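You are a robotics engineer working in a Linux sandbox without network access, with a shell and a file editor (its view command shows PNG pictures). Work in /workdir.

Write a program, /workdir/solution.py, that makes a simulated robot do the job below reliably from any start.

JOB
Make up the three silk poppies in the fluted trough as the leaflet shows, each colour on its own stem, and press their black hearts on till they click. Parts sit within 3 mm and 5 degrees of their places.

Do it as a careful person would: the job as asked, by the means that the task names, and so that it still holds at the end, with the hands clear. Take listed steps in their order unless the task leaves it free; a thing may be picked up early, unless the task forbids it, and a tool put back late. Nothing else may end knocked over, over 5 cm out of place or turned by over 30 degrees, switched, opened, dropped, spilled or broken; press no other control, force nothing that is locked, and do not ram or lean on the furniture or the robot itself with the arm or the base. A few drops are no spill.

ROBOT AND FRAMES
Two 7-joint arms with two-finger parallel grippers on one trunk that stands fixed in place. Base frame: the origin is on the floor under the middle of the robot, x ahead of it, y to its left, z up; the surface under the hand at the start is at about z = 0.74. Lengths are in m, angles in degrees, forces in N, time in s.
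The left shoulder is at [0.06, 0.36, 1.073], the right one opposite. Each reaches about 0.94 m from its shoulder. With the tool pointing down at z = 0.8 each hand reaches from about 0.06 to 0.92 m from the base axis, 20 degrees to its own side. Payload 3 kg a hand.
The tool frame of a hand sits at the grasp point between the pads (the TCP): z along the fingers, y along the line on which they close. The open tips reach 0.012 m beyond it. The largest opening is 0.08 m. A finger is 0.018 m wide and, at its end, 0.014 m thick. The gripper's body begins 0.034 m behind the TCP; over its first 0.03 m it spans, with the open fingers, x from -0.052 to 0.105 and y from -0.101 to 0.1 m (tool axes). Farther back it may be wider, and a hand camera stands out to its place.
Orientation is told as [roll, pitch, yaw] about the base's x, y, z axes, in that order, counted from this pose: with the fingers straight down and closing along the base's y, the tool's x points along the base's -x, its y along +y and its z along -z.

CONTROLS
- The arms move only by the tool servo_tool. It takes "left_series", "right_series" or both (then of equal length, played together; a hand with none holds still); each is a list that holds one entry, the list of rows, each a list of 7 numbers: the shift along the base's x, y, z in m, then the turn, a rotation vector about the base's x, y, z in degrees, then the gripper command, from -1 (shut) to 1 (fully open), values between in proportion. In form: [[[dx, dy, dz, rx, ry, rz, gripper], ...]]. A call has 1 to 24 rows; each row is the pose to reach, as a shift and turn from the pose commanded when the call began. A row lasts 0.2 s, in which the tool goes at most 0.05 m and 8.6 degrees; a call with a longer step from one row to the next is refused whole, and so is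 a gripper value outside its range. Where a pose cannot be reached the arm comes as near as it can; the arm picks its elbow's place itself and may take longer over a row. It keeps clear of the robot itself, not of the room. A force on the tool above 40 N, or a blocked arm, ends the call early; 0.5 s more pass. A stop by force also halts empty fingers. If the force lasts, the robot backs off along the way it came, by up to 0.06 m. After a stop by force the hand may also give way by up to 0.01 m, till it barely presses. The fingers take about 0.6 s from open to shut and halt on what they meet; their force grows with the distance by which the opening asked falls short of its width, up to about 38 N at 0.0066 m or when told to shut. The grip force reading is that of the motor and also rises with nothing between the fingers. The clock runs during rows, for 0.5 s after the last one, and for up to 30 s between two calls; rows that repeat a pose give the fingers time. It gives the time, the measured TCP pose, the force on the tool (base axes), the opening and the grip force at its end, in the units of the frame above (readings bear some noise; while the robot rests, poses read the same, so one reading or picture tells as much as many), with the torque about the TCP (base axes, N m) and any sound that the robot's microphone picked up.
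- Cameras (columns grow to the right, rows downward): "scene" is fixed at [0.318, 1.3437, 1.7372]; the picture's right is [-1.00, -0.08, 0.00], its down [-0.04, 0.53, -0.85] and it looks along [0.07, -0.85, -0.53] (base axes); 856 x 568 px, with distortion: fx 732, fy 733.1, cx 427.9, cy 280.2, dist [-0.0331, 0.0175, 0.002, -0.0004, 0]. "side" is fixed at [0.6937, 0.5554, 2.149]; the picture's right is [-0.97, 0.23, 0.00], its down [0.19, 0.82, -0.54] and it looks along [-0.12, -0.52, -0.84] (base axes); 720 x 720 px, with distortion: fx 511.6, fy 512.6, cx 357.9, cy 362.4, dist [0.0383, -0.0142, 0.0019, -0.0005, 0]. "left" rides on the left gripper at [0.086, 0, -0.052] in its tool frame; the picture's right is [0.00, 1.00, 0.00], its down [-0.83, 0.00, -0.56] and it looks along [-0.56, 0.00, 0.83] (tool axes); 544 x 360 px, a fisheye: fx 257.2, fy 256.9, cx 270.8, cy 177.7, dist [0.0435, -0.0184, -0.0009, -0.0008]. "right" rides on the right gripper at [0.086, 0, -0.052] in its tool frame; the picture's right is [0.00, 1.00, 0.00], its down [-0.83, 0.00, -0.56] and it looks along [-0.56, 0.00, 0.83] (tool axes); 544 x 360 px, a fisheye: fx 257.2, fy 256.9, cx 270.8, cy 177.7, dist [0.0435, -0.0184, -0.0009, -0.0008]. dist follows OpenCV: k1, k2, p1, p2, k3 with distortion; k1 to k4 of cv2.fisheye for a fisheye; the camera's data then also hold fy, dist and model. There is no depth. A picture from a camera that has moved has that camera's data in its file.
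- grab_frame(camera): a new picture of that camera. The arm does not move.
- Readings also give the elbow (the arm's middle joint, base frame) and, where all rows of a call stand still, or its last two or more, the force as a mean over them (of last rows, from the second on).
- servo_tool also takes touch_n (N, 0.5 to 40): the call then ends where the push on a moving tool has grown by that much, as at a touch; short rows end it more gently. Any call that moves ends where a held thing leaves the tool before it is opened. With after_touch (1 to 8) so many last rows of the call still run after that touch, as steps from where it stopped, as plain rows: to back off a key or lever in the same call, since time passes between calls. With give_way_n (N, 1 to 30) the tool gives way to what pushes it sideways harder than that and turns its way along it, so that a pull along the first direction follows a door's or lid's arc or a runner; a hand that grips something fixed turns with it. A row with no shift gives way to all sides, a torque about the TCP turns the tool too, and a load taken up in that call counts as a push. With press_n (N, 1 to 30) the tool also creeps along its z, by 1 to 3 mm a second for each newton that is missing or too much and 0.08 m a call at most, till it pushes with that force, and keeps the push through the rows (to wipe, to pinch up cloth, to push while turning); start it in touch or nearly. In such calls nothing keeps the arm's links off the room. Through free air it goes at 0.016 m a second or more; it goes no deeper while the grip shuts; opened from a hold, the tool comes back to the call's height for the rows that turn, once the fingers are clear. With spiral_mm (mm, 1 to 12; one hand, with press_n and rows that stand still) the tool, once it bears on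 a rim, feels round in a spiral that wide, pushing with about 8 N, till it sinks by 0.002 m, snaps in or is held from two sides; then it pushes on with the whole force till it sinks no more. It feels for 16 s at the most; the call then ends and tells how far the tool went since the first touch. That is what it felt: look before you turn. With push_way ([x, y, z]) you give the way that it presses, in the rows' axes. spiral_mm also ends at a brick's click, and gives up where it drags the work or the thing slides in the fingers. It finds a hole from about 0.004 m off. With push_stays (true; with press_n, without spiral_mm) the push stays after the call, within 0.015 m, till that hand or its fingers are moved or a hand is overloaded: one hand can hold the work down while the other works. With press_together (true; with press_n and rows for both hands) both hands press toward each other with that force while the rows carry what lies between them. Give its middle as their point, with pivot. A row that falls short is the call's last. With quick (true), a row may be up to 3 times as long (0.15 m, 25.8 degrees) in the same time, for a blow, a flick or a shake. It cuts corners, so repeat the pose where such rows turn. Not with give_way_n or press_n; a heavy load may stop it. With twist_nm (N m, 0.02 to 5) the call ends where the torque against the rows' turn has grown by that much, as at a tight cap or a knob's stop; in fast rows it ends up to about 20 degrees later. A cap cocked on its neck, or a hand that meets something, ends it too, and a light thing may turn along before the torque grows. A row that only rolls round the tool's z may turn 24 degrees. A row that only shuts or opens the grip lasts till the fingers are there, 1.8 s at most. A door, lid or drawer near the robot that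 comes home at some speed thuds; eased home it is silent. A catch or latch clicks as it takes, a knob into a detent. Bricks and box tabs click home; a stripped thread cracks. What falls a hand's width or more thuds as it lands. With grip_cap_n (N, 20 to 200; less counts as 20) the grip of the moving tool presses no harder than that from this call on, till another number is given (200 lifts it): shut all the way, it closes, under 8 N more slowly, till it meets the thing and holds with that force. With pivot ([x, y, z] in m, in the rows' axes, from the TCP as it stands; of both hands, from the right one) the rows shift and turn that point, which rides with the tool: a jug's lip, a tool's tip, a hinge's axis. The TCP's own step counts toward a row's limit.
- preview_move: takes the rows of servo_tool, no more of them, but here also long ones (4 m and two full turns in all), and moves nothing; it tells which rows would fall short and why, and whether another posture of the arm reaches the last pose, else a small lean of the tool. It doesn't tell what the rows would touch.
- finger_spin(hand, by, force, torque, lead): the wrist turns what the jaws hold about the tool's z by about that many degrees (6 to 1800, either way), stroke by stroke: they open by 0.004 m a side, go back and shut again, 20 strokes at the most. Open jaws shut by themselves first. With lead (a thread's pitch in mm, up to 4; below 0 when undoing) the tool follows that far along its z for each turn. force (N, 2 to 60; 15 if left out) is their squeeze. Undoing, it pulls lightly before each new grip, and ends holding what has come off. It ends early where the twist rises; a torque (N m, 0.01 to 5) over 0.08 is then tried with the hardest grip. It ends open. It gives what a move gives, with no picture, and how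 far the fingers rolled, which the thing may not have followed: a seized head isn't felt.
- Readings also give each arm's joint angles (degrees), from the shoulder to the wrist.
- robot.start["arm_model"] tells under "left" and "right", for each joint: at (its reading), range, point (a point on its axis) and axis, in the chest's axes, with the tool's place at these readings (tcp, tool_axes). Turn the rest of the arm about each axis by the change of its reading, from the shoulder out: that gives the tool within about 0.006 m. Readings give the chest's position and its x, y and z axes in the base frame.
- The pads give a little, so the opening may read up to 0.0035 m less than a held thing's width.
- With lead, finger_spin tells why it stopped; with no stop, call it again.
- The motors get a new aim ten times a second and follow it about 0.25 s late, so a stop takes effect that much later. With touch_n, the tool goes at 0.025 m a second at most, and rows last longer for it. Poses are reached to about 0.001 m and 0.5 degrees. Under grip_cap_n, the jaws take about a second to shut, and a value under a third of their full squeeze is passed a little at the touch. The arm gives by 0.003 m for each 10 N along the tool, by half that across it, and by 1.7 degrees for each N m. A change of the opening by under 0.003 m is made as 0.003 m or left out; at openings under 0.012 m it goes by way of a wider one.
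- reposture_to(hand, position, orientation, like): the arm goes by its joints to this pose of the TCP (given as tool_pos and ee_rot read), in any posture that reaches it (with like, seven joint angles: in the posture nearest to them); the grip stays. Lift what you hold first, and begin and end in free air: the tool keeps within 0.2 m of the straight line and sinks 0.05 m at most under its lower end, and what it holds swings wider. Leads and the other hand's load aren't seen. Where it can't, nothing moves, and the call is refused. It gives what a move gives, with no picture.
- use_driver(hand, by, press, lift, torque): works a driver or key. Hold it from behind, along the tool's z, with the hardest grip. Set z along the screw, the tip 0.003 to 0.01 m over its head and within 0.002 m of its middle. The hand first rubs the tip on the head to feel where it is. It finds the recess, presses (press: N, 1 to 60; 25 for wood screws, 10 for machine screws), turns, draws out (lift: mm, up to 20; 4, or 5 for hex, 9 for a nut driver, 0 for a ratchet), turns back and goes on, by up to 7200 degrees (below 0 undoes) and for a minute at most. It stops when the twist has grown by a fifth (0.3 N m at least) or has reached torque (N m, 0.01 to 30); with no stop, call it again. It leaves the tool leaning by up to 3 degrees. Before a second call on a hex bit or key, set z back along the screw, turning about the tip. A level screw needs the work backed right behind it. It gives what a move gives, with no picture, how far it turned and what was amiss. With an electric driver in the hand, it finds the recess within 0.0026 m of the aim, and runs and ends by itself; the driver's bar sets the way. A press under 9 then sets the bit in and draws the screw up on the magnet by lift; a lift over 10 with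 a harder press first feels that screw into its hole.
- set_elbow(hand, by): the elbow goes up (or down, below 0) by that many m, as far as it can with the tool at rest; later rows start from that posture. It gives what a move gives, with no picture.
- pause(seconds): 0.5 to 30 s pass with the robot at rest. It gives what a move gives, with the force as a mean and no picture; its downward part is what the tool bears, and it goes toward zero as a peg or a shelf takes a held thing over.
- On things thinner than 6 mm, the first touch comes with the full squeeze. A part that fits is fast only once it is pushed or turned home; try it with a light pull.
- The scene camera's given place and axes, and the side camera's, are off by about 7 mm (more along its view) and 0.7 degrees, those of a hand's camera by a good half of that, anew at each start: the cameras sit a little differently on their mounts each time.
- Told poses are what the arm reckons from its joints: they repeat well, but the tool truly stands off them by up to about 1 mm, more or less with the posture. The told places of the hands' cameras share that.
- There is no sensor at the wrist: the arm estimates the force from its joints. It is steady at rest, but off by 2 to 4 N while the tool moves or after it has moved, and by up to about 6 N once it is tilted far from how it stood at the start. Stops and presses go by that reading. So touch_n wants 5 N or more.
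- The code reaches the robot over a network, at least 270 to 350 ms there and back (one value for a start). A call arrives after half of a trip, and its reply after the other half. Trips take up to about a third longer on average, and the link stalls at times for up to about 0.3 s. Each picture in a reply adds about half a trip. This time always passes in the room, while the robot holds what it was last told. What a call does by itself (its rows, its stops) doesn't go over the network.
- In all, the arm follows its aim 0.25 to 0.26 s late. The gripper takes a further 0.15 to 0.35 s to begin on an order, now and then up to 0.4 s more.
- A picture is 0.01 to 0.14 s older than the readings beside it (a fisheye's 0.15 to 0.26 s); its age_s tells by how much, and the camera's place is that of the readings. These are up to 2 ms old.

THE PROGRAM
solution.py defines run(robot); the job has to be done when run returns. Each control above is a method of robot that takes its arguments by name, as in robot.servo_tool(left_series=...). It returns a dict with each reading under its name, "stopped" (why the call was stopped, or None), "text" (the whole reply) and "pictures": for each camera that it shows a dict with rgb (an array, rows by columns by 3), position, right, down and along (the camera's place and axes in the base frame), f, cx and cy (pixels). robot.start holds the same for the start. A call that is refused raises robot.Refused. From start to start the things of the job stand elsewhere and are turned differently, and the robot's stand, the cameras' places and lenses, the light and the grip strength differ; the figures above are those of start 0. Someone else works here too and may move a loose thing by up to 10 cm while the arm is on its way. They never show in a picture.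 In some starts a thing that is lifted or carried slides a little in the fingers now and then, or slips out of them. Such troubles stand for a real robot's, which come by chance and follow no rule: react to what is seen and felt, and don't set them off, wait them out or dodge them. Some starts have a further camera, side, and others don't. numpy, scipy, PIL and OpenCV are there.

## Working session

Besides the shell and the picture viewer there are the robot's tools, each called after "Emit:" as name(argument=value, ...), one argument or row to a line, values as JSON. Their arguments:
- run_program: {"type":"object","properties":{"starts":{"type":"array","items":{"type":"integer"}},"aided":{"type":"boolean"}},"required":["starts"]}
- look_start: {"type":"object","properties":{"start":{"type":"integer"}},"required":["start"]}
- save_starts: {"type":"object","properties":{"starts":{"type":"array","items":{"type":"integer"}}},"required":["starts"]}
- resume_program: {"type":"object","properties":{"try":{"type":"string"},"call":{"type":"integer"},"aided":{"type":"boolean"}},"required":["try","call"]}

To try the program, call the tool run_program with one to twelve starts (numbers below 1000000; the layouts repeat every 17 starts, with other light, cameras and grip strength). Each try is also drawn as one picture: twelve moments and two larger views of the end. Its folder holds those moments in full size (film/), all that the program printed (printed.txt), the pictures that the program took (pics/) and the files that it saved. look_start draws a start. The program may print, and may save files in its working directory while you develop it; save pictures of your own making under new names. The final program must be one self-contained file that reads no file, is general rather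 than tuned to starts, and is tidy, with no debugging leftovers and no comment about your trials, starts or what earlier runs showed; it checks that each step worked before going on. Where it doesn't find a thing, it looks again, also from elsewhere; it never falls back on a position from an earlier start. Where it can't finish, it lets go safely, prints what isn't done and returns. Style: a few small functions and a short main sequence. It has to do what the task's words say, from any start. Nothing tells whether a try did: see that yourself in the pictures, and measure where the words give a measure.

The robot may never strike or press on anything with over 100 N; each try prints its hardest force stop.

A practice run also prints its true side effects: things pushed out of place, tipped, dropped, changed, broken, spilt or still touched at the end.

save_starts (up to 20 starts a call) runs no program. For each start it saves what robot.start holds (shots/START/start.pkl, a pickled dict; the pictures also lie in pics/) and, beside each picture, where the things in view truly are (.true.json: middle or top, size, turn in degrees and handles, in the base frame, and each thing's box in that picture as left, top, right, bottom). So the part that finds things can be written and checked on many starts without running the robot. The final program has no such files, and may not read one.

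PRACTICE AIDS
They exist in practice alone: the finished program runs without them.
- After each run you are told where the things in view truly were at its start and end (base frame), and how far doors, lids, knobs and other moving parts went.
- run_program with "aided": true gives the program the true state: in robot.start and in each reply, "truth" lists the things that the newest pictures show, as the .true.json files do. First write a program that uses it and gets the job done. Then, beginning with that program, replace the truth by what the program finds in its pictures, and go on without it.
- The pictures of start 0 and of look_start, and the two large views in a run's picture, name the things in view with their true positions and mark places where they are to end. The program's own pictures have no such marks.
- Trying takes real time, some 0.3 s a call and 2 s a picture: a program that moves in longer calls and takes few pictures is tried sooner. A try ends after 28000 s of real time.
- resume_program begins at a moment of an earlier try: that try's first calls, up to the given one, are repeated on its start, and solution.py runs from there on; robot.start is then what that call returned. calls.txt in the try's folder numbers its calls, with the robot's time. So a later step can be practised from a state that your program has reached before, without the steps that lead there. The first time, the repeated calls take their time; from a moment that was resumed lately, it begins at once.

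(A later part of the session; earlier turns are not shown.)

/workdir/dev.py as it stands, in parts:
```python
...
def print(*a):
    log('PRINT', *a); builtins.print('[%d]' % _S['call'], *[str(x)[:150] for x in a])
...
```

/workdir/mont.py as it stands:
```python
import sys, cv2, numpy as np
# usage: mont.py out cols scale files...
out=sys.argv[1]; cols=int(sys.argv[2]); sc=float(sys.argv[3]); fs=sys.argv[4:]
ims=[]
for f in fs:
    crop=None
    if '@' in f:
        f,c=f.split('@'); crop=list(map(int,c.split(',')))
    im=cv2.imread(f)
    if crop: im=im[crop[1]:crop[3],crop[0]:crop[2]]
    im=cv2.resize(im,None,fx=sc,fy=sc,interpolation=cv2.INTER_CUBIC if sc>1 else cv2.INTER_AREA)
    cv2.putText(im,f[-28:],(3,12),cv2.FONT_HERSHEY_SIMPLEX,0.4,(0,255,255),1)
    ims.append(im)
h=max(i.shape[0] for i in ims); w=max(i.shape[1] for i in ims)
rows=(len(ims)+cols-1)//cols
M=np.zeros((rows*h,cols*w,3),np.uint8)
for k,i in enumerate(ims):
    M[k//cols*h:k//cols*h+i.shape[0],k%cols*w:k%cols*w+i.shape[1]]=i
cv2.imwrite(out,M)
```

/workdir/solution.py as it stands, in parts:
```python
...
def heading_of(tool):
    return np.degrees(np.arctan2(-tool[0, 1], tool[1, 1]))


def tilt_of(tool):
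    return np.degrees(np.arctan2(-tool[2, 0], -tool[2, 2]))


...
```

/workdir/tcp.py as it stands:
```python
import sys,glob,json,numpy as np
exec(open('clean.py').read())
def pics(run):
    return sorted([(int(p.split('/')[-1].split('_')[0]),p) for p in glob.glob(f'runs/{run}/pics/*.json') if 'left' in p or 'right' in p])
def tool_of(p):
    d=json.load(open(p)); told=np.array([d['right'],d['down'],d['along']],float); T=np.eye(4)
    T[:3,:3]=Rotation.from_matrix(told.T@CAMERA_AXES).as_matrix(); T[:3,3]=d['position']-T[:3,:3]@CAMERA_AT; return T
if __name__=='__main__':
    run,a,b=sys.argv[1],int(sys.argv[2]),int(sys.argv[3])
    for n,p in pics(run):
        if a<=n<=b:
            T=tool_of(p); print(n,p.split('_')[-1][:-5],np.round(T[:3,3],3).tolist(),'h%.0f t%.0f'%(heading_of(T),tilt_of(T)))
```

Emit:
run_program(
  starts=[424,425,426,427,428,429,430,431,432,433,434,435],
)

```text
start 424: the program ran to its end; ended at 1806 s after 987 calls; force stops 0; side effects: none; picture: runs/058_start424/film.png
truly, at the start (base frame, m): fluted trough middle [0.743, -0.048, 0.767], turned -86.0 degrees; short stem middle [0.86, 0.198, 0.812], turned -90.0 degrees; leaf pair middle [0.651, 0.064, 0.748], turned -74.0 degrees; flower calyx middle [0.675, 0.19, 0.744], turned -40.0 degrees; wide petal ring middle [0.88, -0.234, 0.748], turned -57.0 degrees; small petal cup middle [0.706, -0.401, 0.751], turned -66.0 degrees; long stem middle [0.86, 0.299, 0.842], turned -90.0 degrees; leaf pair middle [0.631, 0.253, 0.748], turned -57.0 degrees; flower calyx middle [0.795, 0.206, 0.744], turned -54.0 degrees; wide petal ring middle [0.788, -0.349, 0.748], turned -32.0 degrees; small petal cup middle [0.653, -0.21, 0.751], turned -12.0 degrees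; medium stem middle [0.86, 0.247, 0.827], turned -90.0 degrees; leaf pair middle [0.776, 0.371, 0.748], turned -7.0 degrees; flower calyx middle [0.719, 0.178, 0.744], turned -27.0 degrees; wide petal ring middle [0.846, -0.146, 0.748], turned -12.0 degrees; small petal cup middle [0.75, -0.269, 0.751], turned 5.0 degrees
truly, at the end (base frame, m): fluted trough middle [0.744, -0.049, 0.767], turned -85.0 degrees; short stem middle [0.737, 0.035, 0.826], turned -107.0 degrees; leaf pair middle [0.737, 0.035, 0.83], turned -60.0 degrees; flower calyx middle [0.736, 0.035, 0.871], turned 35.0 degrees; wide petal ring middle [0.737, 0.035, 0.884], turned -158.0 degrees; small petal cup middle [0.736, 0.035, 0.892], turned -49.0 degrees; long stem middle [0.744, -0.05, 0.856], turned -119.0 degrees; leaf pair middle [0.744, -0.05, 0.854], turned -63.0 degrees; flower calyx middle [0.744, -0.05, 0.931], turned -90.0 degrees; wide petal ring middle [0.744, -0.05, 0.944], turned -14.0 degrees; small petal cup middle [0.744, -0.05, 0.952], turned 22.0 degrees; medium stem middle [0.75, -0.134, 0.841], turned -164.0 degrees; leaf pair middle [0.751, -0.134, 0.842], turned -63.0 degrees; flower calyx middle [0.75, -0.134, 0.901], turned -44.0 degrees; wide petal ring middle [0.75, -0.134, 0.914], turned -13.0 degrees; small petal cup middle [0.75, -0.134, 0.922], turned 95.0 degrees
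the ring of the blue poppy: the trough was in the way and has been slid aside
the ring of the cream poppy: the cream ring is not where it was

start 425: the program ran to its end; ended at 1862 s after 969 calls; force stops 0; side effects: none; picture: runs/058_start425/film.png
truly, at the start (base frame, m): fluted trough middle [0.754, -0.054, 0.767], turned -71.0 degrees; short stem middle [0.86, 0.198, 0.812], turned -90.0 degrees; leaf pair middle [0.802, 0.16, 0.748], turned -65.0 degrees; flower calyx middle [0.645, 0.033, 0.744], turned -36.0 degrees; wide petal ring middle [0.875, -0.28, 0.748], turned -72.0 degrees; small petal cup middle [0.784, -0.439, 0.751], turned -49.0 degrees; long stem middle [0.86, 0.299, 0.842], turned -90.0 degrees; leaf pair middle [0.784, 0.252, 0.748], turned -49.0 degrees; flower calyx middle [0.642, 0.237, 0.744], turned -45.0 degrees; wide petal ring middle [0.774, -0.328, 0.748], turned -58.0 degrees; small petal cup middle [0.626, -0.242, 0.751], turned -56.0 degrees; medium stem middle [0.86, 0.247, 0.827], turned -90.0 degrees; leaf pair middle [0.851, 0.37, 0.748], turned 28.0 degrees; flower calyx middle [0.686, 0.237, 0.744], turned -30.0 degrees; wide petal ring middle [0.882, -0.156, 0.748], turned -39.0 degrees; small petal cup middle [0.582, -0.315, 0.751], turned -9.0 degrees
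truly, at the end (base frame, m): fluted trough middle [0.756, -0.052, 0.767], turned -70.0 degrees; short stem middle [0.727, 0.028, 0.826], turned -104.0 degrees; leaf pair middle [0.727, 0.027, 0.83], turned -45.0 degrees; flower calyx middle [0.784, -0.133, 0.901], turned -16.0 degrees; wide petal ring middle [0.727, 0.028, 0.884], turned -141.0 degrees; small petal cup middle [0.784, -0.439, 0.751], turned -49.0 degrees; long stem middle [0.753, -0.051, 0.856], turned -118.0 degrees; leaf pair middle [0.784, -0.133, 0.842], turned -47.0 degrees; flower calyx middle [0.751, -0.05, 0.932], turned -73.0 degrees; wide petal ring middle [0.749, -0.05, 0.945], turned -74.0 degrees; small petal cup middle [0.737, -0.057, 0.955], turned -39.0 degrees; medium stem middle [0.784, -0.133, 0.841], turned 170.0 degrees; leaf pair middle [0.753, -0.051, 0.854], turned -47.0 degrees; flower calyx middle [0.727, 0.028, 0.871], turned -36.0 degrees; wide petal ring middle [0.784, -0.133, 0.914], turned -70.0 degrees; small petal cup middle [0.784, -0.132, 0.922], turned 37.0 degrees
the ring of the blue poppy: the trough was in the way and has been slid aside
the cup of the cream poppy: it is not in its place
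the cup of the cream poppy: the cream cup is not where it seemed to be
the cup of the cream poppy: the cream cup is not where it seemed to be
the cup of the cream poppy: the cream cup is not to be seen
the cup of the cream poppy: the cream cup is not to be seen
the cup of the cream poppy: the cream cup is not to be seen
the cup of the cream poppy: the cream cup is not to be seen
the cup of the cream poppy: the cream cup is not to be seen
the cup of the cream poppy: the cream cup is not where it seemed to be
the cup of the cream poppy: the cream cup is not to be seen
the cup of the cream poppy: the cream cup is not to be seen
the cup of the cream poppy: the cream cup is not to be seen
Not done: the cup of the cream poppy.
Not done: the parts that come after it.

start 426: the program ran to its end; ended at 1698 s after 903 calls; force stops 0; side effects: none; picture: runs/058_start426/film.png
truly, at the start (base frame, m): fluted trough middle [0.799, -0.043, 0.767], turned -76.0 degrees; short stem middle [0.86, 0.198, 0.812], turned -90.0 degrees; leaf pair middle [0.776, 0.145, 0.748], turned -75.0 degrees; flower calyx middle [0.719, 0.172, 0.744], turned -102.0 degrees; wide petal ring middle [0.874, -0.225, 0.748], turned -92.0 degrees; small petal cup middle [0.607, -0.33, 0.751], turned -54.0 degrees; long stem middle [0.86, 0.299, 0.842], turned -90.0 degrees; leaf pair middle [0.8, 0.265, 0.748], turned -13.0 degrees; flower calyx middle [0.647, 0.251, 0.744], turned -2.0 degrees; wide petal ring middle [0.781, -0.43, 0.748], turned -58.0 degrees; small petal cup middle [0.673, -0.206, 0.751], turned -12.0 degrees; medium stem middle [0.86, 0.247, 0.827], turned -90.0 degrees; leaf pair middle [0.768, 0.363, 0.748], turned -12.0 degrees; flower calyx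 middle [0.689, 0.315, 0.744], turned 4.0 degrees; wide petal ring middle [0.797, -0.245, 0.748], turned 6.0 degrees; small petal cup middle [0.678, -0.371, 0.751], turned -5.0 degrees
truly, at the end (base frame, m): fluted trough middle [0.799, -0.043, 0.767], turned -76.0 degrees; short stem middle [0.778, 0.04, 0.826], turned -110.0 degrees; leaf pair middle [0.779, 0.04, 0.83], turned -51.0 degrees; flower calyx middle [0.82, -0.128, 0.902], turned -130.0 degrees; wide petal ring middle [0.778, 0.04, 0.884], turned -148.0 degrees; small petal cup middle [0.607, -0.33, 0.751], turned -54.0 degrees; long stem middle [0.799, -0.043, 0.856], turned -109.0 degrees; leaf pair middle [0.798, -0.042, 0.854], turned -53.0 degrees; flower calyx middle [0.799, -0.043, 0.931], turned -18.0 degrees; wide petal ring middle [0.798, -0.042, 0.944], turned -79.0 degrees; small petal cup middle [0.673, -0.206, 0.751], turned -12.0 degrees; medium stem middle [0.82, -0.127, 0.841], turned -164.0 degrees; leaf pair middle [0.82, -0.127, 0.842], turned -49.0 degrees; flower calyx middle [0.778, 0.04, 0.871], turned -65.0 degrees; wide petal ring middle [0.82, -0.129, 0.915], turned -75.0 degrees; small petal cup middle [0.815, -0.144, 0.925], turned 108.0 degrees
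the cup of the blue poppy: it is not in its place
the cup of the blue poppy: the blue cup is not to be seen
the cup of the blue poppy: the blue cup is not to be seen
the cup of the blue poppy: the blue cup is not to be seen
the cup of the blue poppy: the blue cup is not to be seen
the cup of the blue poppy: the blue cup is not to be seen
the cup of the blue poppy: the blue cup is not to be seen
the cup of the blue poppy: the blue cup is not to be seen
the cup of the blue poppy: the blue cup is not to be seen
the cup of the blue poppy: the blue cup is not to be seen
the cup of the blue poppy: the blue cup is not to be seen
the cup of the blue poppy: the blue cup is not to be seen
Not done: the cup of the blue poppy.
Not done: the parts that come after it.

start 427: the program ran to its end; ended at 1968 s after 1186 calls; force stops 0; side effects: none; picture: runs/058_start427/film.png
truly, at the start (base frame, m): fluted trough middle [0.777, -0.034, 0.767], turned -91.0 degrees; short stem middle [0.86, 0.198, 0.812], turned -90.0 degrees; leaf pair middle [0.8, 0.159, 0.748], turned -62.0 degrees; flower calyx middle [0.709, 0.18, 0.744], turned -92.0 degrees; wide petal ring middle [0.84, -0.313, 0.748], turned -72.0 degrees; small petal cup middle [0.672, -0.437, 0.751], turned -42.0 degrees; long stem middle [0.86, 0.299, 0.842], turned -90.0 degrees; leaf pair middle [0.745, 0.275, 0.748], turned -5.0 degrees; flower calyx middle [0.589, 0.167, 0.744], turned -13.0 degrees; wide petal ring middle [0.785, -0.446, 0.748], turned -54.0 degrees; small petal cup middle [0.622, -0.138, 0.751], turned -49.0 degrees; medium stem middle [0.86, 0.247, 0.827], turned -90.0 degrees; leaf pair middle [0.873, 0.38, 0.748], turned -3.0 degrees; flower calyx middle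 [0.811, 0.26, 0.744], turned -11.0 degrees; wide petal ring middle [0.77, -0.206, 0.748], turned -11.0 degrees; small petal cup middle [0.666, -0.284, 0.751], turned 6.0 degrees
truly, at the end (base frame, m): fluted trough middle [0.777, -0.034, 0.767], turned -91.0 degrees; short stem middle [0.778, 0.051, 0.826], turned -114.0 degrees; leaf pair middle [0.778, 0.051, 0.83], turned -67.0 degrees; flower calyx middle [0.777, -0.034, 0.931], turned -87.0 degrees; wide petal ring middle [0.778, 0.05, 0.884], turned -92.0 degrees; small petal cup middle [0.778, 0.05, 0.892], turned -55.0 degrees; long stem middle [0.777, -0.034, 0.856], turned -103.0 degrees; leaf pair middle [0.774, -0.119, 0.842], turned -68.0 degrees; flower calyx middle [0.774, -0.119, 0.901], turned -47.0 degrees; wide petal ring middle [0.777, -0.034, 0.944], turned -21.0 degrees; small petal cup middle [0.777, -0.035, 0.952], turned -54.0 degrees; medium stem middle [0.775, -0.119, 0.841], turned 174.0 degrees; leaf pair middle [0.777, -0.034, 0.854], turned -67.0 degrees; flower calyx middle [0.778, 0.05, 0.871], turned -58.0 degrees; wide petal ring middle [0.774, -0.119, 0.914], turned -21.0 degrees; small petal cup middle [0.774, -0.119, 0.922], turned 90.0 degrees
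the stem of the cream poppy: the left arm fell short
the stem of the cream poppy: the left arm fell short
the stem of the cream poppy: the left arm fell short
the stem of the cream poppy: the left arm fell short
the stem of the cream poppy: the left arm fell short
the stem of the cream poppy: the left arm fell short
the stem of the cream poppy: the left arm fell short
the stem of the cream poppy: the left arm fell short
the stem of the cream poppy: the left arm fell short
the leaves of the cream poppy: the green leaves does not go in

start 428: the program ran to its end; ended at 1307 s after 757 calls; force stops 0; side effects: none; picture: runs/058_start428/film.png
truly, at the start (base frame, m): fluted trough middle [0.731, -0.046, 0.767], turned -102.0 degrees; short stem middle [0.86, 0.198, 0.812], turned -90.0 degrees; leaf pair middle [0.76, 0.159, 0.748], turned -63.0 degrees; flower calyx middle [0.673, 0.182, 0.744], turned -81.0 degrees; wide petal ring middle [0.822, -0.33, 0.748], turned -73.0 degrees; small petal cup middle [0.611, -0.379, 0.751], turned -54.0 degrees; long stem middle [0.86, 0.299, 0.842], turned -90.0 degrees; leaf pair middle [0.754, 0.245, 0.748], turned -14.0 degrees; flower calyx middle [0.628, 0.179, 0.744], turned 0.0 degrees; wide petal ring middle [0.84, -0.448, 0.748], turned -62.0 degrees; small petal cup middle [0.608, -0.112, 0.751], turned -4.0 degrees; medium stem middle [0.86, 0.247, 0.827], turned -90.0 degrees; leaf pair middle [0.657, 0.348, 0.748], turned 5.0 degrees; flower calyx middle [0.773, 0.302, 0.744], turned -15.0 degrees; wide petal ring middle [0.78, -0.239, 0.748], turned -34.0 degrees; small petal cup middle [0.659, -0.304, 0.751], turned 34.0 degrees
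truly, at the end (base frame, m): fluted trough middle [0.731, -0.046, 0.767], turned -102.0 degrees; short stem middle [0.748, 0.037, 0.826], turned -122.0 degrees; leaf pair middle [0.748, 0.037, 0.83], turned -77.0 degrees; flower calyx middle [0.748, 0.037, 0.871], turned -74.0 degrees; wide petal ring middle [0.748, 0.037, 0.884], turned -174.0 degrees; small petal cup middle [0.748, 0.037, 0.892], turned -138.0 degrees; long stem middle [0.731, -0.046, 0.856], turned -112.0 degrees; leaf pair middle [0.731, -0.046, 0.854], turned -78.0 degrees; flower calyx middle [0.731, -0.046, 0.931], turned 8.0 degrees; wide petal ring middle [0.732, -0.047, 0.944], turned -31.0 degrees; small petal cup middle [0.731, -0.046, 0.952], turned 4.0 degrees; medium stem middle [0.714, -0.129, 0.841], turned -164.0 degrees; leaf pair middle [0.713, -0.129, 0.842], turned -78.0 degrees; flower calyx middle [0.714, -0.129, 0.901], turned -81.0 degrees; wide petal ring middle [0.714, -0.129, 0.914], turned -29.0 degrees; small petal cup middle [0.714, -0.129, 0.922], turned 78.0 degrees

start 429: the program ran to its end; ended at 1337 s after 803 calls; force stops 0; side effects: none; picture: runs/058_start429/film.png
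truly, at the start (base frame, m): fluted trough middle [0.767, -0.054, 0.767], turned -68.0 degrees; short stem middle [0.86, 0.198, 0.812], turned -90.0 degrees; leaf pair middle [0.781, 0.148, 0.748], turned -86.0 degrees; flower calyx middle [0.694, 0.153, 0.744], turned -97.0 degrees; wide petal ring middle [0.854, -0.303, 0.748], turned -90.0 degrees; small petal cup middle [0.676, -0.389, 0.751], turned -99.0 degrees; long stem middle [0.86, 0.299, 0.842], turned -90.0 degrees; leaf pair middle [0.798, 0.226, 0.748], turned -30.0 degrees; flower calyx middle [0.822, 0.103, 0.744], turned -9.0 degrees; wide petal ring middle [0.879, -0.433, 0.748], turned -61.0 degrees; small petal cup middle [0.626, -0.226, 0.751], turned -38.0 degrees; medium stem middle [0.86, 0.247, 0.827], turned -90.0 degrees; leaf pair middle [0.726, 0.377, 0.748], turned 4.0 degrees; flower calyx middle [0.8, 0.278, 0.744], turned -5.0 degrees; wide petal ring middle [0.759, -0.27, 0.748], turned -10.0 degrees; small petal cup middle [0.592, -0.326, 0.751], turned 14.0 degrees
truly, at the end (base frame, m): fluted trough middle [0.767, -0.054, 0.767], turned -68.0 degrees; short stem middle [0.735, 0.024, 0.826], turned -106.0 degrees; leaf pair middle [0.767, -0.054, 0.854], turned -43.0 degrees; flower calyx middle [0.767, -0.054, 0.931], turned -100.0 degrees; wide petal ring middle [0.735, 0.024, 0.884], turned -139.0 degrees; small petal cup middle [0.735, 0.024, 0.892], turned -104.0 degrees; long stem middle [0.767, -0.054, 0.856], turned -115.0 degrees; leaf pair middle [0.735, 0.024, 0.83], turned -43.0 degrees; flower calyx middle [0.736, 0.024, 0.871], turned 43.0 degrees; wide petal ring middle [0.767, -0.054, 0.944], turned -68.0 degrees; small petal cup middle [0.767, -0.054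, 0.952], turned -32.0 degrees; medium stem middle [0.798, -0.134, 0.841], turned 167.0 degrees; leaf pair middle [0.798, -0.134, 0.842], turned -42.0 degrees; flower calyx middle [0.797, -0.135, 0.902], turned -37.0 degrees; wide petal ring middle [0.797, -0.135, 0.914], turned -67.0 degrees; small petal cup middle [0.797, -0.135, 0.922], turned 38.0 degrees

start 430: the program ran to its end; ended at 1945 s after 1192 calls; force stops 0; side effects: none; picture: runs/058_start430/film.png
truly, at the start (base frame, m): fluted trough middle [0.721, -0.039, 0.767], turned -87.0 degrees; short stem middle [0.86, 0.198, 0.812], turned -90.0 degrees; leaf pair middle [0.808, 0.081, 0.748], turned -69.0 degrees; flower calyx middle [0.655, 0.184, 0.744], turned -92.0 degrees; wide petal ring middle [0.815, -0.313, 0.748], turned -75.0 degrees; small petal cup middle [0.692, -0.405, 0.751], turned -89.0 degrees; long stem middle [0.86, 0.299, 0.842], turned -90.0 degrees; leaf pair middle [0.785, 0.22, 0.748], turned -17.0 degrees; flower calyx middle [0.569, 0.168, 0.744], turned -19.0 degrees; wide petal ring middle [0.853, -0.422, 0.748], turned -19.0 degrees; small petal cup middle [0.584, -0.208, 0.751], turned -48.0 degrees; medium stem middle [0.86, 0.247, 0.827], turned -90.0 degrees; leaf pair middle [0.785, 0.352, 0.748], turned 25.0 degrees; flower calyx middle [0.648, 0.274, 0.744], turned -30.0 degrees; wide petal ring middle [0.874, -0.193, 0.748], turned 27.0 degrees; small petal cup middle [0.699, -0.346, 0.751], turned -15.0 degrees
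truly, at the end (base frame, m): fluted trough middle [0.715, -0.043, 0.767], turned -87.0 degrees; short stem middle [0.71, 0.042, 0.826], turned -113.0 degrees; leaf pair middle [0.71, 0.042, 0.83], turned -61.0 degrees; flower calyx middle [0.715, -0.043, 0.931], turned -109.0 degrees; wide petal ring middle [0.71, 0.042, 0.884], turned 128.0 degrees; small petal cup middle [0.71, 0.042, 0.892], turned -123.0 degrees; long stem middle [0.715, -0.043, 0.856], turned -120.0 degrees; leaf pair middle [0.72, -0.127, 0.842], turned -62.0 degrees; flower calyx middle [0.72, -0.128, 0.901], turned -42.0 degrees; wide petal ring middle [0.715, -0.043, 0.944], turned 57.0 degrees; small petal cup middle [0.715, -0.043, 0.952], turned -51.0 degrees; medium stem middle [0.72, -0.128, 0.841], turned 172.0 degrees; leaf pair middle [0.716, -0.043, 0.854], turned -63.0 degrees; flower calyx middle [0.71, 0.042, 0.871], turned -92.0 degrees; wide petal ring middle [0.72, -0.127, 0.914], turned 57.0 degrees; small petal cup middle [0.72, -0.128, 0.922], turned 21.0 degrees
the leaves of the cream poppy: the green leaves does not go in
the leaves of the red poppy: the trough was in the way and has been slid aside
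the ring of the blue poppy: the trough was in the way and has been slid aside

start 431: the program ran to its end; ended at 1449 s after 845 calls; force stops 0; side effects: none; picture: runs/058_start431/film.png
truly, at the start (base frame, m): fluted trough middle [0.782, -0.044, 0.767], turned -91.0 degrees; short stem middle [0.86, 0.198, 0.812], turned -90.0 degrees; leaf pair middle [0.794, 0.134, 0.748], turned -91.0 degrees; flower calyx middle [0.714, 0.056, 0.744], turned -87.0 degrees; wide petal ring middle [0.829, -0.309, 0.748], turned -79.0 degrees; small petal cup middle [0.609, -0.425, 0.751], turned -86.0 degrees; long stem middle [0.86, 0.299, 0.842], turned -90.0 degrees; leaf pair middle [0.804, 0.249, 0.748], turned -64.0 degrees; flower calyx middle [0.715, 0.231, 0.744], turned -60.0 degrees; wide petal ring middle [0.897, -0.43, 0.748], turned -33.0 degrees; small petal cup middle [0.615, -0.184, 0.751], turned -51.0 degrees; medium stem middle [0.86, 0.247, 0.827], turned -90.0 degrees; leaf pair middle [0.787, 0.397, 0.748], turned 4.0 degrees; flower calyx middle [0.594, 0.176, 0.744], turned -10.0 degrees; wide petal ring middle [0.811, -0.212, 0.748], turned -3.0 degrees; small petal cup middle [0.653, -0.262, 0.751], turned -13.0 degrees
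truly, at the end (base frame, m): fluted trough middle [0.782, -0.044, 0.767], turned -91.0 degrees; short stem middle [0.783, 0.041, 0.826], turned -103.0 degrees; leaf pair middle [0.781, -0.043, 0.854], turned -67.0 degrees; flower calyx middle [0.783, 0.041, 0.871], turned -105.0 degrees; wide petal ring middle [0.783, 0.041, 0.884], turned -91.0 degrees; small petal cup middle [0.783, 0.041, 0.892], turned -127.0 degrees; long stem middle [0.782, -0.044, 0.856], turned -111.0 degrees; leaf pair middle [0.782, 0.041, 0.83], turned -66.0 degrees; flower calyx middle [0.782, -0.044, 0.931], turned -67.0 degrees; wide petal ring middle [0.782, -0.044, 0.944], turned 52.0 degrees; small petal cup middle [0.782, -0.044, 0.952], turned -54.0 degrees; medium stem middle [0.781, -0.128, 0.841], turned 178.0 degrees; leaf pair middle [0.781, -0.128, 0.842], turned -67.0 degrees; flower calyx middle [0.781, -0.128, 0.901], turned -29.0 degrees; wide petal ring middle [0.781, -0.129, 0.914], turned -19.0 degrees; small petal cup middle [0.781, -0.129, 0.922], turned 17.0 degrees

start 432: the program ran to its end; ended at 1731 s after 943 calls; force stops 0; side effects: none; picture: runs/058_start432/film.png
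truly, at the start (base frame, m): fluted trough middle [0.742, -0.038, 0.767], turned -111.0 degrees; short stem middle [0.86, 0.198, 0.812], turned -90.0 degrees; leaf pair middle [0.783, 0.144, 0.748], turned -83.0 degrees; flower calyx middle [0.613, 0.05, 0.744], turned -59.0 degrees; wide petal ring middle [0.872, -0.288, 0.748], turned -55.0 degrees; small petal cup middle [0.722, -0.438, 0.751], turned -86.0 degrees; long stem middle [0.86, 0.299, 0.842], turned -90.0 degrees; leaf pair middle [0.761, 0.216, 0.748], turned 0.0 degrees; flower calyx middle [0.693, 0.157, 0.744], turned -48.0 degrees; wide petal ring middle [0.756, -0.318, 0.748], turned -48.0 degrees; small petal cup middle [0.662, -0.232, 0.751], turned -29.0 degrees; medium stem middle [0.86, 0.247, 0.827], turned -90.0 degrees; leaf pair middle [0.734, 0.396, 0.748], turned 18.0 degrees; flower calyx middle [0.747, 0.31, 0.744], turned 21.0 degrees; wide petal ring middle [0.779, -0.227, 0.748], turned -3.0 degrees; small petal cup middle [0.574, -0.331, 0.751], turned 6.0 degrees
truly, at the end (base frame, m): fluted trough middle [0.742, -0.038, 0.767], turned -111.0 degrees; short stem middle [0.772, 0.042, 0.826], turned -142.0 degrees; leaf pair middle [0.741, -0.038, 0.854], turned -86.0 degrees; flower calyx middle [0.742, -0.038, 0.931], turned -61.0 degrees; wide petal ring middle [0.772, 0.041, 0.884], turned -111.0 degrees; small petal cup middle [0.772, 0.041, 0.892], turned -146.0 degrees; long stem middle [0.742, -0.038, 0.856], turned -120.0 degrees; leaf pair middle [0.772, 0.042, 0.83], turned -86.0 degrees; flower calyx middle [0.772, 0.041, 0.871], turned -89.0 degrees; wide petal ring middle [0.742, -0.038, 0.944], turned 106.0 degrees; small petal cup middle [0.742, -0.038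, 0.952], turned -74.0 degrees; medium stem middle [0.711, -0.118, 0.841], turned -166.0 degrees; leaf pair middle [0.711, -0.117, 0.842], turned -87.0 degrees; flower calyx middle [0.711, -0.118, 0.901], turned 29.0 degrees; wide petal ring middle [0.711, -0.117, 0.914], turned -39.0 degrees; small petal cup middle [0.711, -0.118, 0.922], turned 72.0 degrees
the ring of the cream poppy: the right arm stopped: stopped in row 5 (right hand): the held thing left the tool; the commanded pose is now the measured one
the ring of the cream poppy: the cream ring has left the fingers
the ring of the cream poppy: the cream ring is not where it seemed to be

start 433: the program ran to its end; ended at 1612 s after 949 calls; force stops 0; side effects: none; picture: runs/058_start433/film.png
truly, at the start (base frame, m): fluted trough middle [0.75, -0.033, 0.767], turned -103.0 degrees; short stem middle [0.86, 0.198, 0.812], turned -90.0 degrees; leaf pair middle [0.765, 0.154, 0.748], turned -70.0 degrees; flower calyx middle [0.582, 0.125, 0.744], turned -60.0 degrees; wide petal ring middle [0.887, -0.284, 0.748], turned -107.0 degrees; small petal cup middle [0.584, -0.434, 0.751], turned -87.0 degrees; long stem middle [0.86, 0.299, 0.842], turned -90.0 degrees; leaf pair middle [0.786, 0.241, 0.748], turned -33.0 degrees; flower calyx middle [0.682, 0.129, 0.744], turned -10.0 degrees; wide petal ring middle [0.867, -0.455, 0.748], turned -25.0 degrees; small petal cup middle [0.596, -0.165, 0.751], turned -7.0 degrees; medium stem middle [0.86, 0.247, 0.827], turned -90.0 degrees; leaf pair middle [0.744, 0.382, 0.748], turned 7.0 degrees; flower calyx middle [0.721, 0.298, 0.744], turned 8.0 degrees; wide petal ring middle [0.778, -0.217, 0.748], turned 11.0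 degrees; small petal cup middle [0.8, -0.375, 0.751], turned 37.0 degrees
truly, at the end (base frame, m): fluted trough middle [0.75, -0.033, 0.767], turned -103.0 degrees; short stem middle [0.77, 0.049, 0.826], turned -126.0 degrees; leaf pair middle [0.77, 0.049, 0.83], turned -78.0 degrees; flower calyx middle [0.731, -0.116, 0.901], turned -104.0 degrees; wide petal ring middle [0.77, 0.049, 0.884], turned -175.0 degrees; small petal cup middle [0.77, 0.049, 0.892], turned -138.0 degrees; long stem middle [0.75, -0.033, 0.856], turned -111.0 degrees; leaf pair middle [0.75, -0.033, 0.854], turned -78.0 degrees; flower calyx middle [0.75, -0.033, 0.931], turned -26.0 degrees; wide petal ring middle [0.75, -0.033, 0.944], turned 42.0 degrees; small petal cup middle [0.75, -0.033, 0.952], turned 5.0 degrees; medium stem middle [0.731, -0.116, 0.841], turned 171.0 degrees; leaf pair middle [0.731, -0.116, 0.842], turned -80.0 degrees; flower calyx middle [0.77, 0.05, 0.871], turned -56.0 degrees; wide petal ring middle [0.73, -0.116, 0.914], turned -33.0 degrees; small petal cup middle [0.731, -0.116, 0.922], turned 77.0 degrees
the leaves of the red poppy: the green leaves is not where it was

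start 434: the program ran to its end; ended at 2166 s after 1176 calls; force stops 0; side effects: poppy heart1 on the floor; picture: runs/058_start434/film.png
truly, at the start (base frame, m): fluted trough middle [0.713, -0.034, 0.767], turned -102.0 degrees; short stem middle [0.86, 0.198, 0.812], turned -90.0 degrees; leaf pair middle [0.791, 0.153, 0.748], turned -77.0 degrees; flower calyx middle [0.603, 0.04, 0.744], turned -98.0 degrees; wide petal ring middle [0.785, -0.326, 0.748], turned -73.0 degrees; small petal cup middle [0.595, -0.417, 0.751], turned -95.0 degrees; long stem middle [0.86, 0.299, 0.842], turned -90.0 degrees; leaf pair middle [0.748, 0.253, 0.748], turned -49.0 degrees; flower calyx middle [0.744, 0.139, 0.744], turned -63.0 degrees; wide petal ring middle [0.855, -0.457, 0.748], turned -43.0 degrees; small petal cup middle [0.599, -0.208, 0.751], turned -39.0 degrees; medium stem middle [0.86, 0.247, 0.827], turned -90.0 degrees; leaf pair middle [0.671, 0.389, 0.748], turned 2.0 degrees; flower calyx middle [0.671, 0.213, 0.744], turned -27.0 degrees; wide petal ring middle [0.773, -0.217, 0.748], turned -15.0 degrees; small petal cup middle [0.589, -0.337, 0.751], turned -32.0 degrees
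truly, at the end (base frame, m): fluted trough middle [0.713, -0.034, 0.767], turned -102.0 degrees; short stem middle [0.746, 0.123, 0.746], turned 50.0 degrees; leaf pair middle [0.707, 0.154, 0.747], turned 49.0 degrees; flower calyx middle [0.713, -0.034, 0.931], turned -98.0 degrees; wide petal ring middle [0.675, 0.181, 0.748], turned -60.0 degrees; small petal cup middle [0.63, -0.155, 0.751], turned -93.0 degrees; long stem middle [0.713, -0.033, 0.856], turned -107.0 degrees; leaf pair middle [0.695, -0.117, 0.842], turned -77.0 degrees; flower calyx middle [0.7, 0.161, 0.749], turned 48.0 degrees; wide petal ring middle [0.713, -0.034, 0.944], turned 42.0 degrees; small petal cup middle [0.713, -0.034, 0.952], turned -67.0 degrees; medium stem middle [0.695, -0.117, 0.841], turned -162.0 degrees; leaf pair middle [0.713, -0.033, 0.854], turned -78.0 degrees; flower calyx middle [0.695, -0.117, 0.901], turned -99.0 degrees; wide petal ring middle [0.695, -0.117, 0.914], turned -105.0 degrees; small petal cup middle [0.695, -0.117, 0.922], turned 76.0 degrees
the cup of the red poppy: the red cup is not where it was
the heart of the red poppy: it is not in its place
the heart of the red poppy: the black heart is not where it seemed to be
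the heart of the red poppy: the black heart is not where it seemed to be
the heart of the red poppy: the black heart is not where it seemed to be
the heart of the red poppy: the black heart is not where it seemed to be
the heart of the red poppy: the black heart is not where it seemed to be
the heart of the red poppy: the black heart is not where it seemed to be
the heart of the red poppy: the black heart is not where it seemed to be
the heart of the red poppy: the left arm stopped: stopped in row 9 (left hand): the held thing left the tool; the commanded pose is now the measured one
the heart of the red poppy: the black heart is not where it seemed to be
the heart of the red poppy: the black heart is not where it seemed to be
the heart of the red poppy: the black heart is not where it was
Not done: the heart of the red poppy.
Not done: the parts that come after it.

start 435: the program ran to its end; ended at 1659 s after 972 calls; force stops 0; side effects: none; picture: runs/058_start435/film.png
truly, at the start (base frame, m): fluted trough middle [0.751, -0.034, 0.767], turned -101.0 degrees; short stem middle [0.86, 0.198, 0.812], turned -90.0 degrees; leaf pair middle [0.877, 0.026, 0.748], turned -68.0 degrees; flower calyx middle [0.692, 0.12, 0.744], turned -93.0 degrees; wide petal ring middle [0.797, -0.326, 0.748], turned -92.0 degrees; small petal cup middle [0.72, -0.436, 0.751], turned -38.0 degrees; long stem middle [0.86, 0.299, 0.842], turned -90.0 degrees; leaf pair middle [0.768, 0.218, 0.748], turned -19.0 degrees; flower calyx middle [0.607, 0.203, 0.744], turned -22.0 degrees; wide petal ring middle [0.823, -0.43, 0.748], turned -7.0 degrees; small petal cup middle [0.713, -0.262, 0.751], turned -54.0 degrees; medium stem middle [0.86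, 0.247, 0.827], turned -90.0 degrees; leaf pair middle [0.829, 0.378, 0.748], turned -2.0 degrees; flower calyx middle [0.747, 0.264, 0.744], turned 14.0 degrees; wide petal ring middle [0.855, -0.224, 0.748], turned 7.0 degrees; small petal cup middle [0.594, -0.286, 0.751], turned 15.0 degrees
truly, at the end (base frame, m): fluted trough middle [0.747, -0.037, 0.767], turned -101.0 degrees; short stem middle [0.763, 0.047, 0.826], turned -124.0 degrees; leaf pair middle [0.763, 0.047, 0.83], turned -75.0 degrees; flower calyx middle [0.747, -0.037, 0.931], turned -109.0 degrees; wide petal ring middle [0.763, 0.047, 0.884], turned 116.0 degrees; small petal cup middle [0.763, 0.047, 0.892], turned -63.0 degrees; long stem middle [0.746, -0.037, 0.856], turned -110.0 degrees; leaf pair middle [0.73, -0.12, 0.842], turned -76.0 degrees; flower calyx middle [0.763, 0.047, 0.871], turned -47.0 degrees; wide petal ring middle [0.746, -0.037, 0.944], turned 114.0 degrees; small petal cup middle [0.746, -0.037, 0.952], turned 152.0 degrees; medium stem middle [0.73, -0.12, 0.841], turned -176.0 degrees; leaf pair middle [0.746, -0.037, 0.854], turned -76.0 degrees; flower calyx middle [0.73, -0.12, 0.901], turned -39.0 degrees; wide petal ring middle [0.73, -0.12, 0.914], turned -29.0 degrees; small petal cup middle [0.73, -0.12, 0.922], turned 7.0 degrees
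the leaves of the red poppy: the trough was in the way and has been slid aside
```

```bash
cd /workdir; cmp solution.py bak/final_058.py && echo intact; python3 - <<'EOF'
from tcp import *
for run in ('058_start425','058_start426'):
    L=pics(run); rows=[(n,p.split('_')[-1][:-5],tool_of(p)) for n,p in L]
    # first side view marks the survey after the mishap
    k=next(i for i,(n,s,T) in enumerate(rows) if abs(abs(heading_of(T))-70)<1.5 and abs(tilt_of(T)+10)<1.5 and T[2,3]>1.03)
    print(run)
    for n,s,T in rows[k-30:k]: print(' ',n,s,np.round(T[:3,3],4).tolist(),'h%.0f t%.0f'%(heading_of(T),tilt_of(T)))
EOF
```

```text
intact
058_start425
  567 right [0.7766, -0.0563, 0.9556] h73 t15
  575 right [0.7089, -0.1374, 0.9825] h19 t15
  577 right [0.6727, -0.0328, 0.9828] h19 t15
  579 right [0.6826, -0.0587, 1.0462] h19 t15
  581 right [0.648, 0.0468, 1.0462] h19 t15
  583 right [0.6518, -0.2334, 0.8622] h19 t15
  585 right [0.614, -0.2097, 0.799] h19 t15
  587 right [0.6373, -0.2756, 0.7976] h20 t15
  591 right [0.625, -0.2414, 0.7636] h19 t15
  594 right [0.7726, 0.0435, 1.0783] h40 t15
  596 right [0.7265, 0.0507, 1.0135] h40 t15
  598 right [0.7727, -0.0018, 1.013] h40 t15
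  601 right [0.7492, 0.0234, 0.9856] h39 t15
  612 right [0.7708, 0.0423, 1.0785] h38 t14
  614 right [0.726, 0.0503, 1.0148] h38 t14
  616 right [0.7696, -0.0045, 1.0138] h38 t14
  618 right [0.7452, 0.0215, 0.9882] h39 t13
  647 right [0.7721, 0.042, 1.0786] h38 t13
  650 right [0.7249, 0.0499, 1.0151] h38 t13
  652 right [0.7681, -0.0051, 1.015] h38 t13
  654 right [0.7465, 0.0214, 0.9874] h38 t13
  713 right [0.6784, -0.0585, 1.0123] h19 t15
  715 right [0.6445, 0.0442, 1.0128] h18 t15
  717 right [0.6791, -0.0591, 0.9876] h18 t15
  719 right [0.6442, 0.0448, 0.9876] h19 t15
  721 right [0.6787, -0.0587, 1.0579] h19 t15
  723 right [0.6446, 0.0453, 1.0574] h18 t15
  726 left [0.5701, 0.0797, 1.0195] h-0 t12
  728 left [0.5698, 0.2383, 1.0199] h-0 t12
  730 left [0.5699, 0.4003, 1.02] h0 t12
058_start426
  531 left [0.7787, 0.0396, 0.9198] h-39 t20
  538 left [0.6787, 0.0716, 0.9854] h14 t15
  540 left [0.7043, -0.0353, 0.9863] h14 t15
  543 right [0.7449, -0.2028, 1.0166] h14 t15
  545 right [0.7194, -0.0947, 1.0154] h14 t15
  548 right [0.704, -0.3936, 0.8599] h-42 t10
  551 right [0.7019, -0.3453, 0.7979] h-42 t10
  553 right [0.6548, -0.3977, 0.7986] h-42 t10
  557 right [0.6777, -0.3716, 0.7629] h-42 t10
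  560 right [0.8163, -0.1004, 1.045] h68 t10
  562 right [0.7887, -0.1125, 0.9823] h68 t10
  564 right [0.8402, -0.1426, 0.9825] h68 t10
  566 right [0.8197, -0.1271, 0.9546] h68 t10
  577 right [0.8136, -0.1005, 1.0444] h67 t8
  579 right [0.7877, -0.1149, 0.9829] h67 t8
  581 right [0.8403, -0.1448, 0.9845] h68 t9
  583 right [0.8182, -0.128, 0.9567] h67 t8
  613 right [0.8135, -0.1012, 1.0452] h67 t8
  615 right [0.7873, -0.1165, 0.9834] h67 t8
  617 right [0.8403, -0.1456, 0.9848] h67 t8
  619 right [0.8168, -0.13, 0.9573] h67 t8
  679 right [0.7433, -0.2057, 0.9825] h14 t15
  681 right [0.7166, -0.0972, 0.9818] h14 t15
  683 right [0.7441, -0.2053, 0.958] h14 t15
  685 right [0.717, -0.0979, 0.9574] h14 t15
  687 right [0.7424, -0.2047, 1.0274] h14 t15
  689 right [0.7169, -0.0981, 1.0274] h14 t15
  692 left [0.5699, 0.0793, 1.0202] h0 t12
  694 left [0.5702, 0.2406, 1.02] h-0 t12
  696 left [0.5701, 0.4, 1.0202] h0 t12
```

```bash
cd /workdir && P=runs/058_start425/pics; Q=runs/058_start426/pics; C=@120,100,420,360; python3 mont.py v/o.png 6 1.0 $P/591_right.png$C $P/594_right.png$C $P/596_right.png$C $P/601_right.png$C $P/618_right.png$C $P/654_right.png$C $Q/557_right.png$C $Q/560_right.png$C $Q/562_right.png$C $Q/566_right.png$C $Q/583_right.png$C $Q/619_right.png$C $P/713_right.png$C $P/715_right.png$C $P/721_right.png$C $Q/679_right.png$C $Q/681_right.png$C $Q/687_right.png$C; for r in 400; do grep -n "cup" runs/052_start$r/log.txt | cut -c1-150 | sed -n 3,60p | grep -v SURVEY; done
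```

```text
172:[431 855s]   locate blue cup 3 [589.5, -337.0, 739.6] y-32.5 l0.0 d [1.2, 0.3, -0.3] share 0.80
173:[435 861s]   grip blue cup 1 [0.2, -0.1, -23.6] rot[0.1, 0.0, 1.0] d [-0.0, -0.1, 0.2] share 0.61 gap 35.7 sag 0.1
175:[442 873s]   grip blue cup 3 [2.0, 0.3, -23.7] rot[0.1, -0.1, 0.0] d [1.8, 0.4, -0.1] share 0.75 gap 35.7 sag -0.2
176:[442 873s]   locate deep green tip for cup 3 [693.9, -115.9, 923.3] y0.0 l0.0 d [-1.8, 1.0, -0.7] share 0.83
177:[444 876s]   grip blue cup 4 [2.1, 0.3, -23.7] rot[0.0, -0.2, -0.0] d [0.0, 0.0, -0.0] share 0.71 gap 35.7 sag -0.2
178:[444 876s]   locate deep green tip for cup 4 [693.7, -115.9, 923.4] y0.0 l0.0 d [-2.0, 1.0, -0.6] share 0.86
182:[453 889s]   PECK blue cup None
183:[459 895s]   grip blue cup 3 [3.5, 0.2, -24.2] rot[0.0, -0.6, 0.2] d [1.5, -0.1, -0.5] share 0.82 gap 35.7 sag -0.2
184:[459 895s]   locate deep green tip for cup 3 [693.3, -116.2, 923.7] y0.0 l0.0 d [-2.4, 0.7, -0.3] share 0.80
185:[461 898s]   grip blue cup 4 [3.3, 0.2, -24.3] rot[0.0, 0.0, 0.2] d [0.0, -0.0, -0.0] share 0.74 gap 35.7 sag -0.2
186:[461 898s]   locate deep green tip for cup 4 [693.2, -116.2, 923.6] y0.0 l0.0 d [-2.5, 0.7, -0.4] share 0.87
196:[488 934s]   PECK blue cup None
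197:[494 940s]   grip blue cup 3 [3.2, 0.1, -24.2] rot[-0.0, 0.1, -0.0] d [0.0, -0.1, 0.1] share 0.81 gap 35.7 sag -0.2
198:[494 940s]   locate deep green tip for cup 3 [693.5, -116.4, 923.5] y0.0 l0.0 d [-2.2, 0.5, -0.5] share 0.93
199:[496 943s]   grip blue cup 4 [3.3, 0.1, -24.2] rot[-0.0, -0.0, 0.0] d [0.0, 0.0, -0.0] share 0.76 gap 35.7 sag -0.2
200:[496 943s]   locate deep green tip for cup 4 [693.2, -116.6, 923.7] y0.0 l0.0 d [-2.5, 0.4, -0.3] share 0.90
220:[553 1016s]   PECK blue cup None
221:[553 1016s] PRINT the cup of the blue poppy: the blue cup does not go in
224:[564 1050s]   grip blue cup 1 [3.3, 0.0, -24.2] rot[-0.1, -0.0, -0.4] d [0.0, -0.0, 0.0] share 0.83 gap 35.7 sag -0.2
225:[567 1056s] PICK blue cup right [700.0, -300.0, 740.5] y56.0 l0.0 h20 t15 room 24 score 29.5
226:[573 1077s]   locate blue cup 3 [698.4, -302.5, 739.5] y56.0 l0.0 d [-1.6, -2.5, -1.0] share 0.81
227:[577 1084s]   grip blue cup 1 [-0.6, -0.6, -23.9] rot[0.2, 0.0, 38.3] d [0.0, -0.7, 0.2] share 0.60 gap 35.7 sag -0.2
229:[584 1094s]   grip blue cup 3 [-0.5, -0.1, -24.0] rot[0.5, -0.0, 37.4] d [-0.0, 0.5, -0.1] share 0.59 gap 35.7 sag -0.3
230:[584 1094s]   locate deep green tip for cup 3 [694.1, -116.7, 923.7] y0.0 l0.0 d [-1.6, 0.3, -0.3] share 0.86
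231:[586 1097s]   grip blue cup 4 [-0.6, -0.0, -24.0] rot[0.6, 0.2, 37.3] d [-0.0, 0.1, 0.0] share 0.55 gap 35.7 sag -0.3
232:[586 1097s]   locate deep green tip for cup 4 [694.0, -116.6, 924.0] y0.0 l0.0 d [-1.7, 0.4, 0.0] share 0.86
236:[595 1110s]   PECK blue cup (1.2, 0.0)
237:[597 1113s]   SEAT? blue cup
238:[601 1118s]   SEAT blue cup dz -1.2 share 0.49 yaw err -1.0
241:[605 1123s] PICK cream cup right [597.3, -207.6, 740.2] y27.0 l0.0 h27 t15 room 24 score 29.6
242:[611 1146s]   locate cream cup 3 [598.9, -207.2, 739.6] y-40.2 l0.0 d [1.5, 0.4, -0.6] share 0.73
243:[615 1152s]   grip cream cup 1 [-0.5, 0.3, -23.9] rot[-0.1, -0.0, -64.8] d [0.0, 0.2, 0.1] share 0.47 gap 36.5 sag -0.3
245:[622 1163s]   grip cream cup 3 [-0.5, 0.2, -23.9] rot[-0.5, -0.1, -66.8] d [-0.0, -0.0, 0.1] share 0.66 gap 36.5 sag -0.3
246:[622 1163s]   locate deep green tip for cup 3 [711.7, -33.1, 953.4] y0.0 l0.0 d [-2.0, 0.7, -0.6] share 0.93
247:[624 1166s]   grip cream cup 4 [-0.6, 0.2, -23.8] rot[-0.7, 0.3, -67.2] d [-0.0, -0.0, 0.1] share 0.62 gap 36.5 sag -0.3
248:[624 1166s]   locate deep green tip for cup 4 [711.6, -33.1, 953.6] y0.0 l0.0 d [-2.1, 0.7, -0.4] share 0.94
250:[627 1171s]   PECK cream cup (0.0, 0.0)
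251:[629 1175s]   SEAT? cream cup
252:[633 1179s]   SEAT cream cup dz -2.2 share 0.53 yaw err 0.0
255:[637 1184s] PICK red cup right [593.6, -417.7, 739.7] y49.5 l0.0 h-14 t15 room 24 score 20.8
256:[643 1208s]   locate red cup 3 [594.8, -416.6, 740.0] y-95.3 l0.0 d [1.2, 1.1, 0.3] share 0.78
257:[647 1214s]   grip red cup 1 [-0.1, -0.3, -23.6] rot[0.1, 0.1, -79.2] d [-0.0, -0.3, -0.0] share 0.48 gap 36.9 sag -0.3
259:[654 1226s]   grip red cup 3 [3.1, -0.1, -24.4] rot[-0.2, -0.5, -80.5] d [3.2, 0.2, -0.8] share 0.74 gap 36.9 sag 0.0
260:[654 1226s]   locate not red tip for cup 3 [729.5, 50.0, 893.2] y0.0 l0.0 d [-2.0, 0.7, -0.8] share 0.86
261:[656 1229s]   grip red cup 4 [5.4, -0.2, -25.3] rot[-0.4, -0.8, -80.4] d [2.6, -0.1, -0.9] share 0.81 gap 36.9 sag 0.0
262:[656 1229s]   locate not red tip for cup 4 [729.3, 50.1, 893.7] y0.0 l0.0 d [-2.2, 0.8, -0.3] share 0.89
266:[665 1242s]   PECK red cup None
267:[671 1248s]   grip red cup 3 [5.1, -0.2, -25.2] rot[-0.3, -0.1, -80.4] d [0.0, 0.1, 0.2] share 0.80 gap 36.9 sag 0.0
268:[671 1248s]   locate not red tip for cup 3 [729.8, 49.5, 891.7] y0.0 l0.0 d [-1.7, 0.3, -2.3] share 0.78
269:[673 1251s]   grip red cup 4 [5.1, -0.2, -25.2] rot[-0.3, -0.1, -80.4] d [0.0, 0.0, -0.0] share 0.77 gap 36.9 sag 0.0
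270:[673 1251s]   locate not red tip for cup 4 [729.9, 49.3, 893.1] y0.0 l0.0 d [-1.7, 0.1, -0.9] share 0.86
280:[700 1286s]   PECK red cup None
281:[706 1291s]   grip red cup 3 [5.0, -0.1, -25.1] rot[-0.2, 0.1, -80.2] d [0.0, 0.0, 0.1] share 0.80 gap 36.9 sag 0.0
282:[706 1291s]   locate not red tip for cup 3 [728.8, 50.6, 893.9] y0.0 l0.0 d [-2.7, 1.3, -0.1] share 0.95
283:[708 1294s]   grip red cup 4 [5.3, -0.1, -25.1] rot[-0.2, -0.5, -80.2] d [0.0, 0.0, -0.0] share 0.75 gap 36.9 sag 0.0
284:[708 1294s]   locate not red tip for cup 4 [728.7, 50.5, 893.8] y0.0 l0.0 d [-2.8, 1.3, -0.2] share 0.94
304:[765 1368s]   PECK red cup None
```

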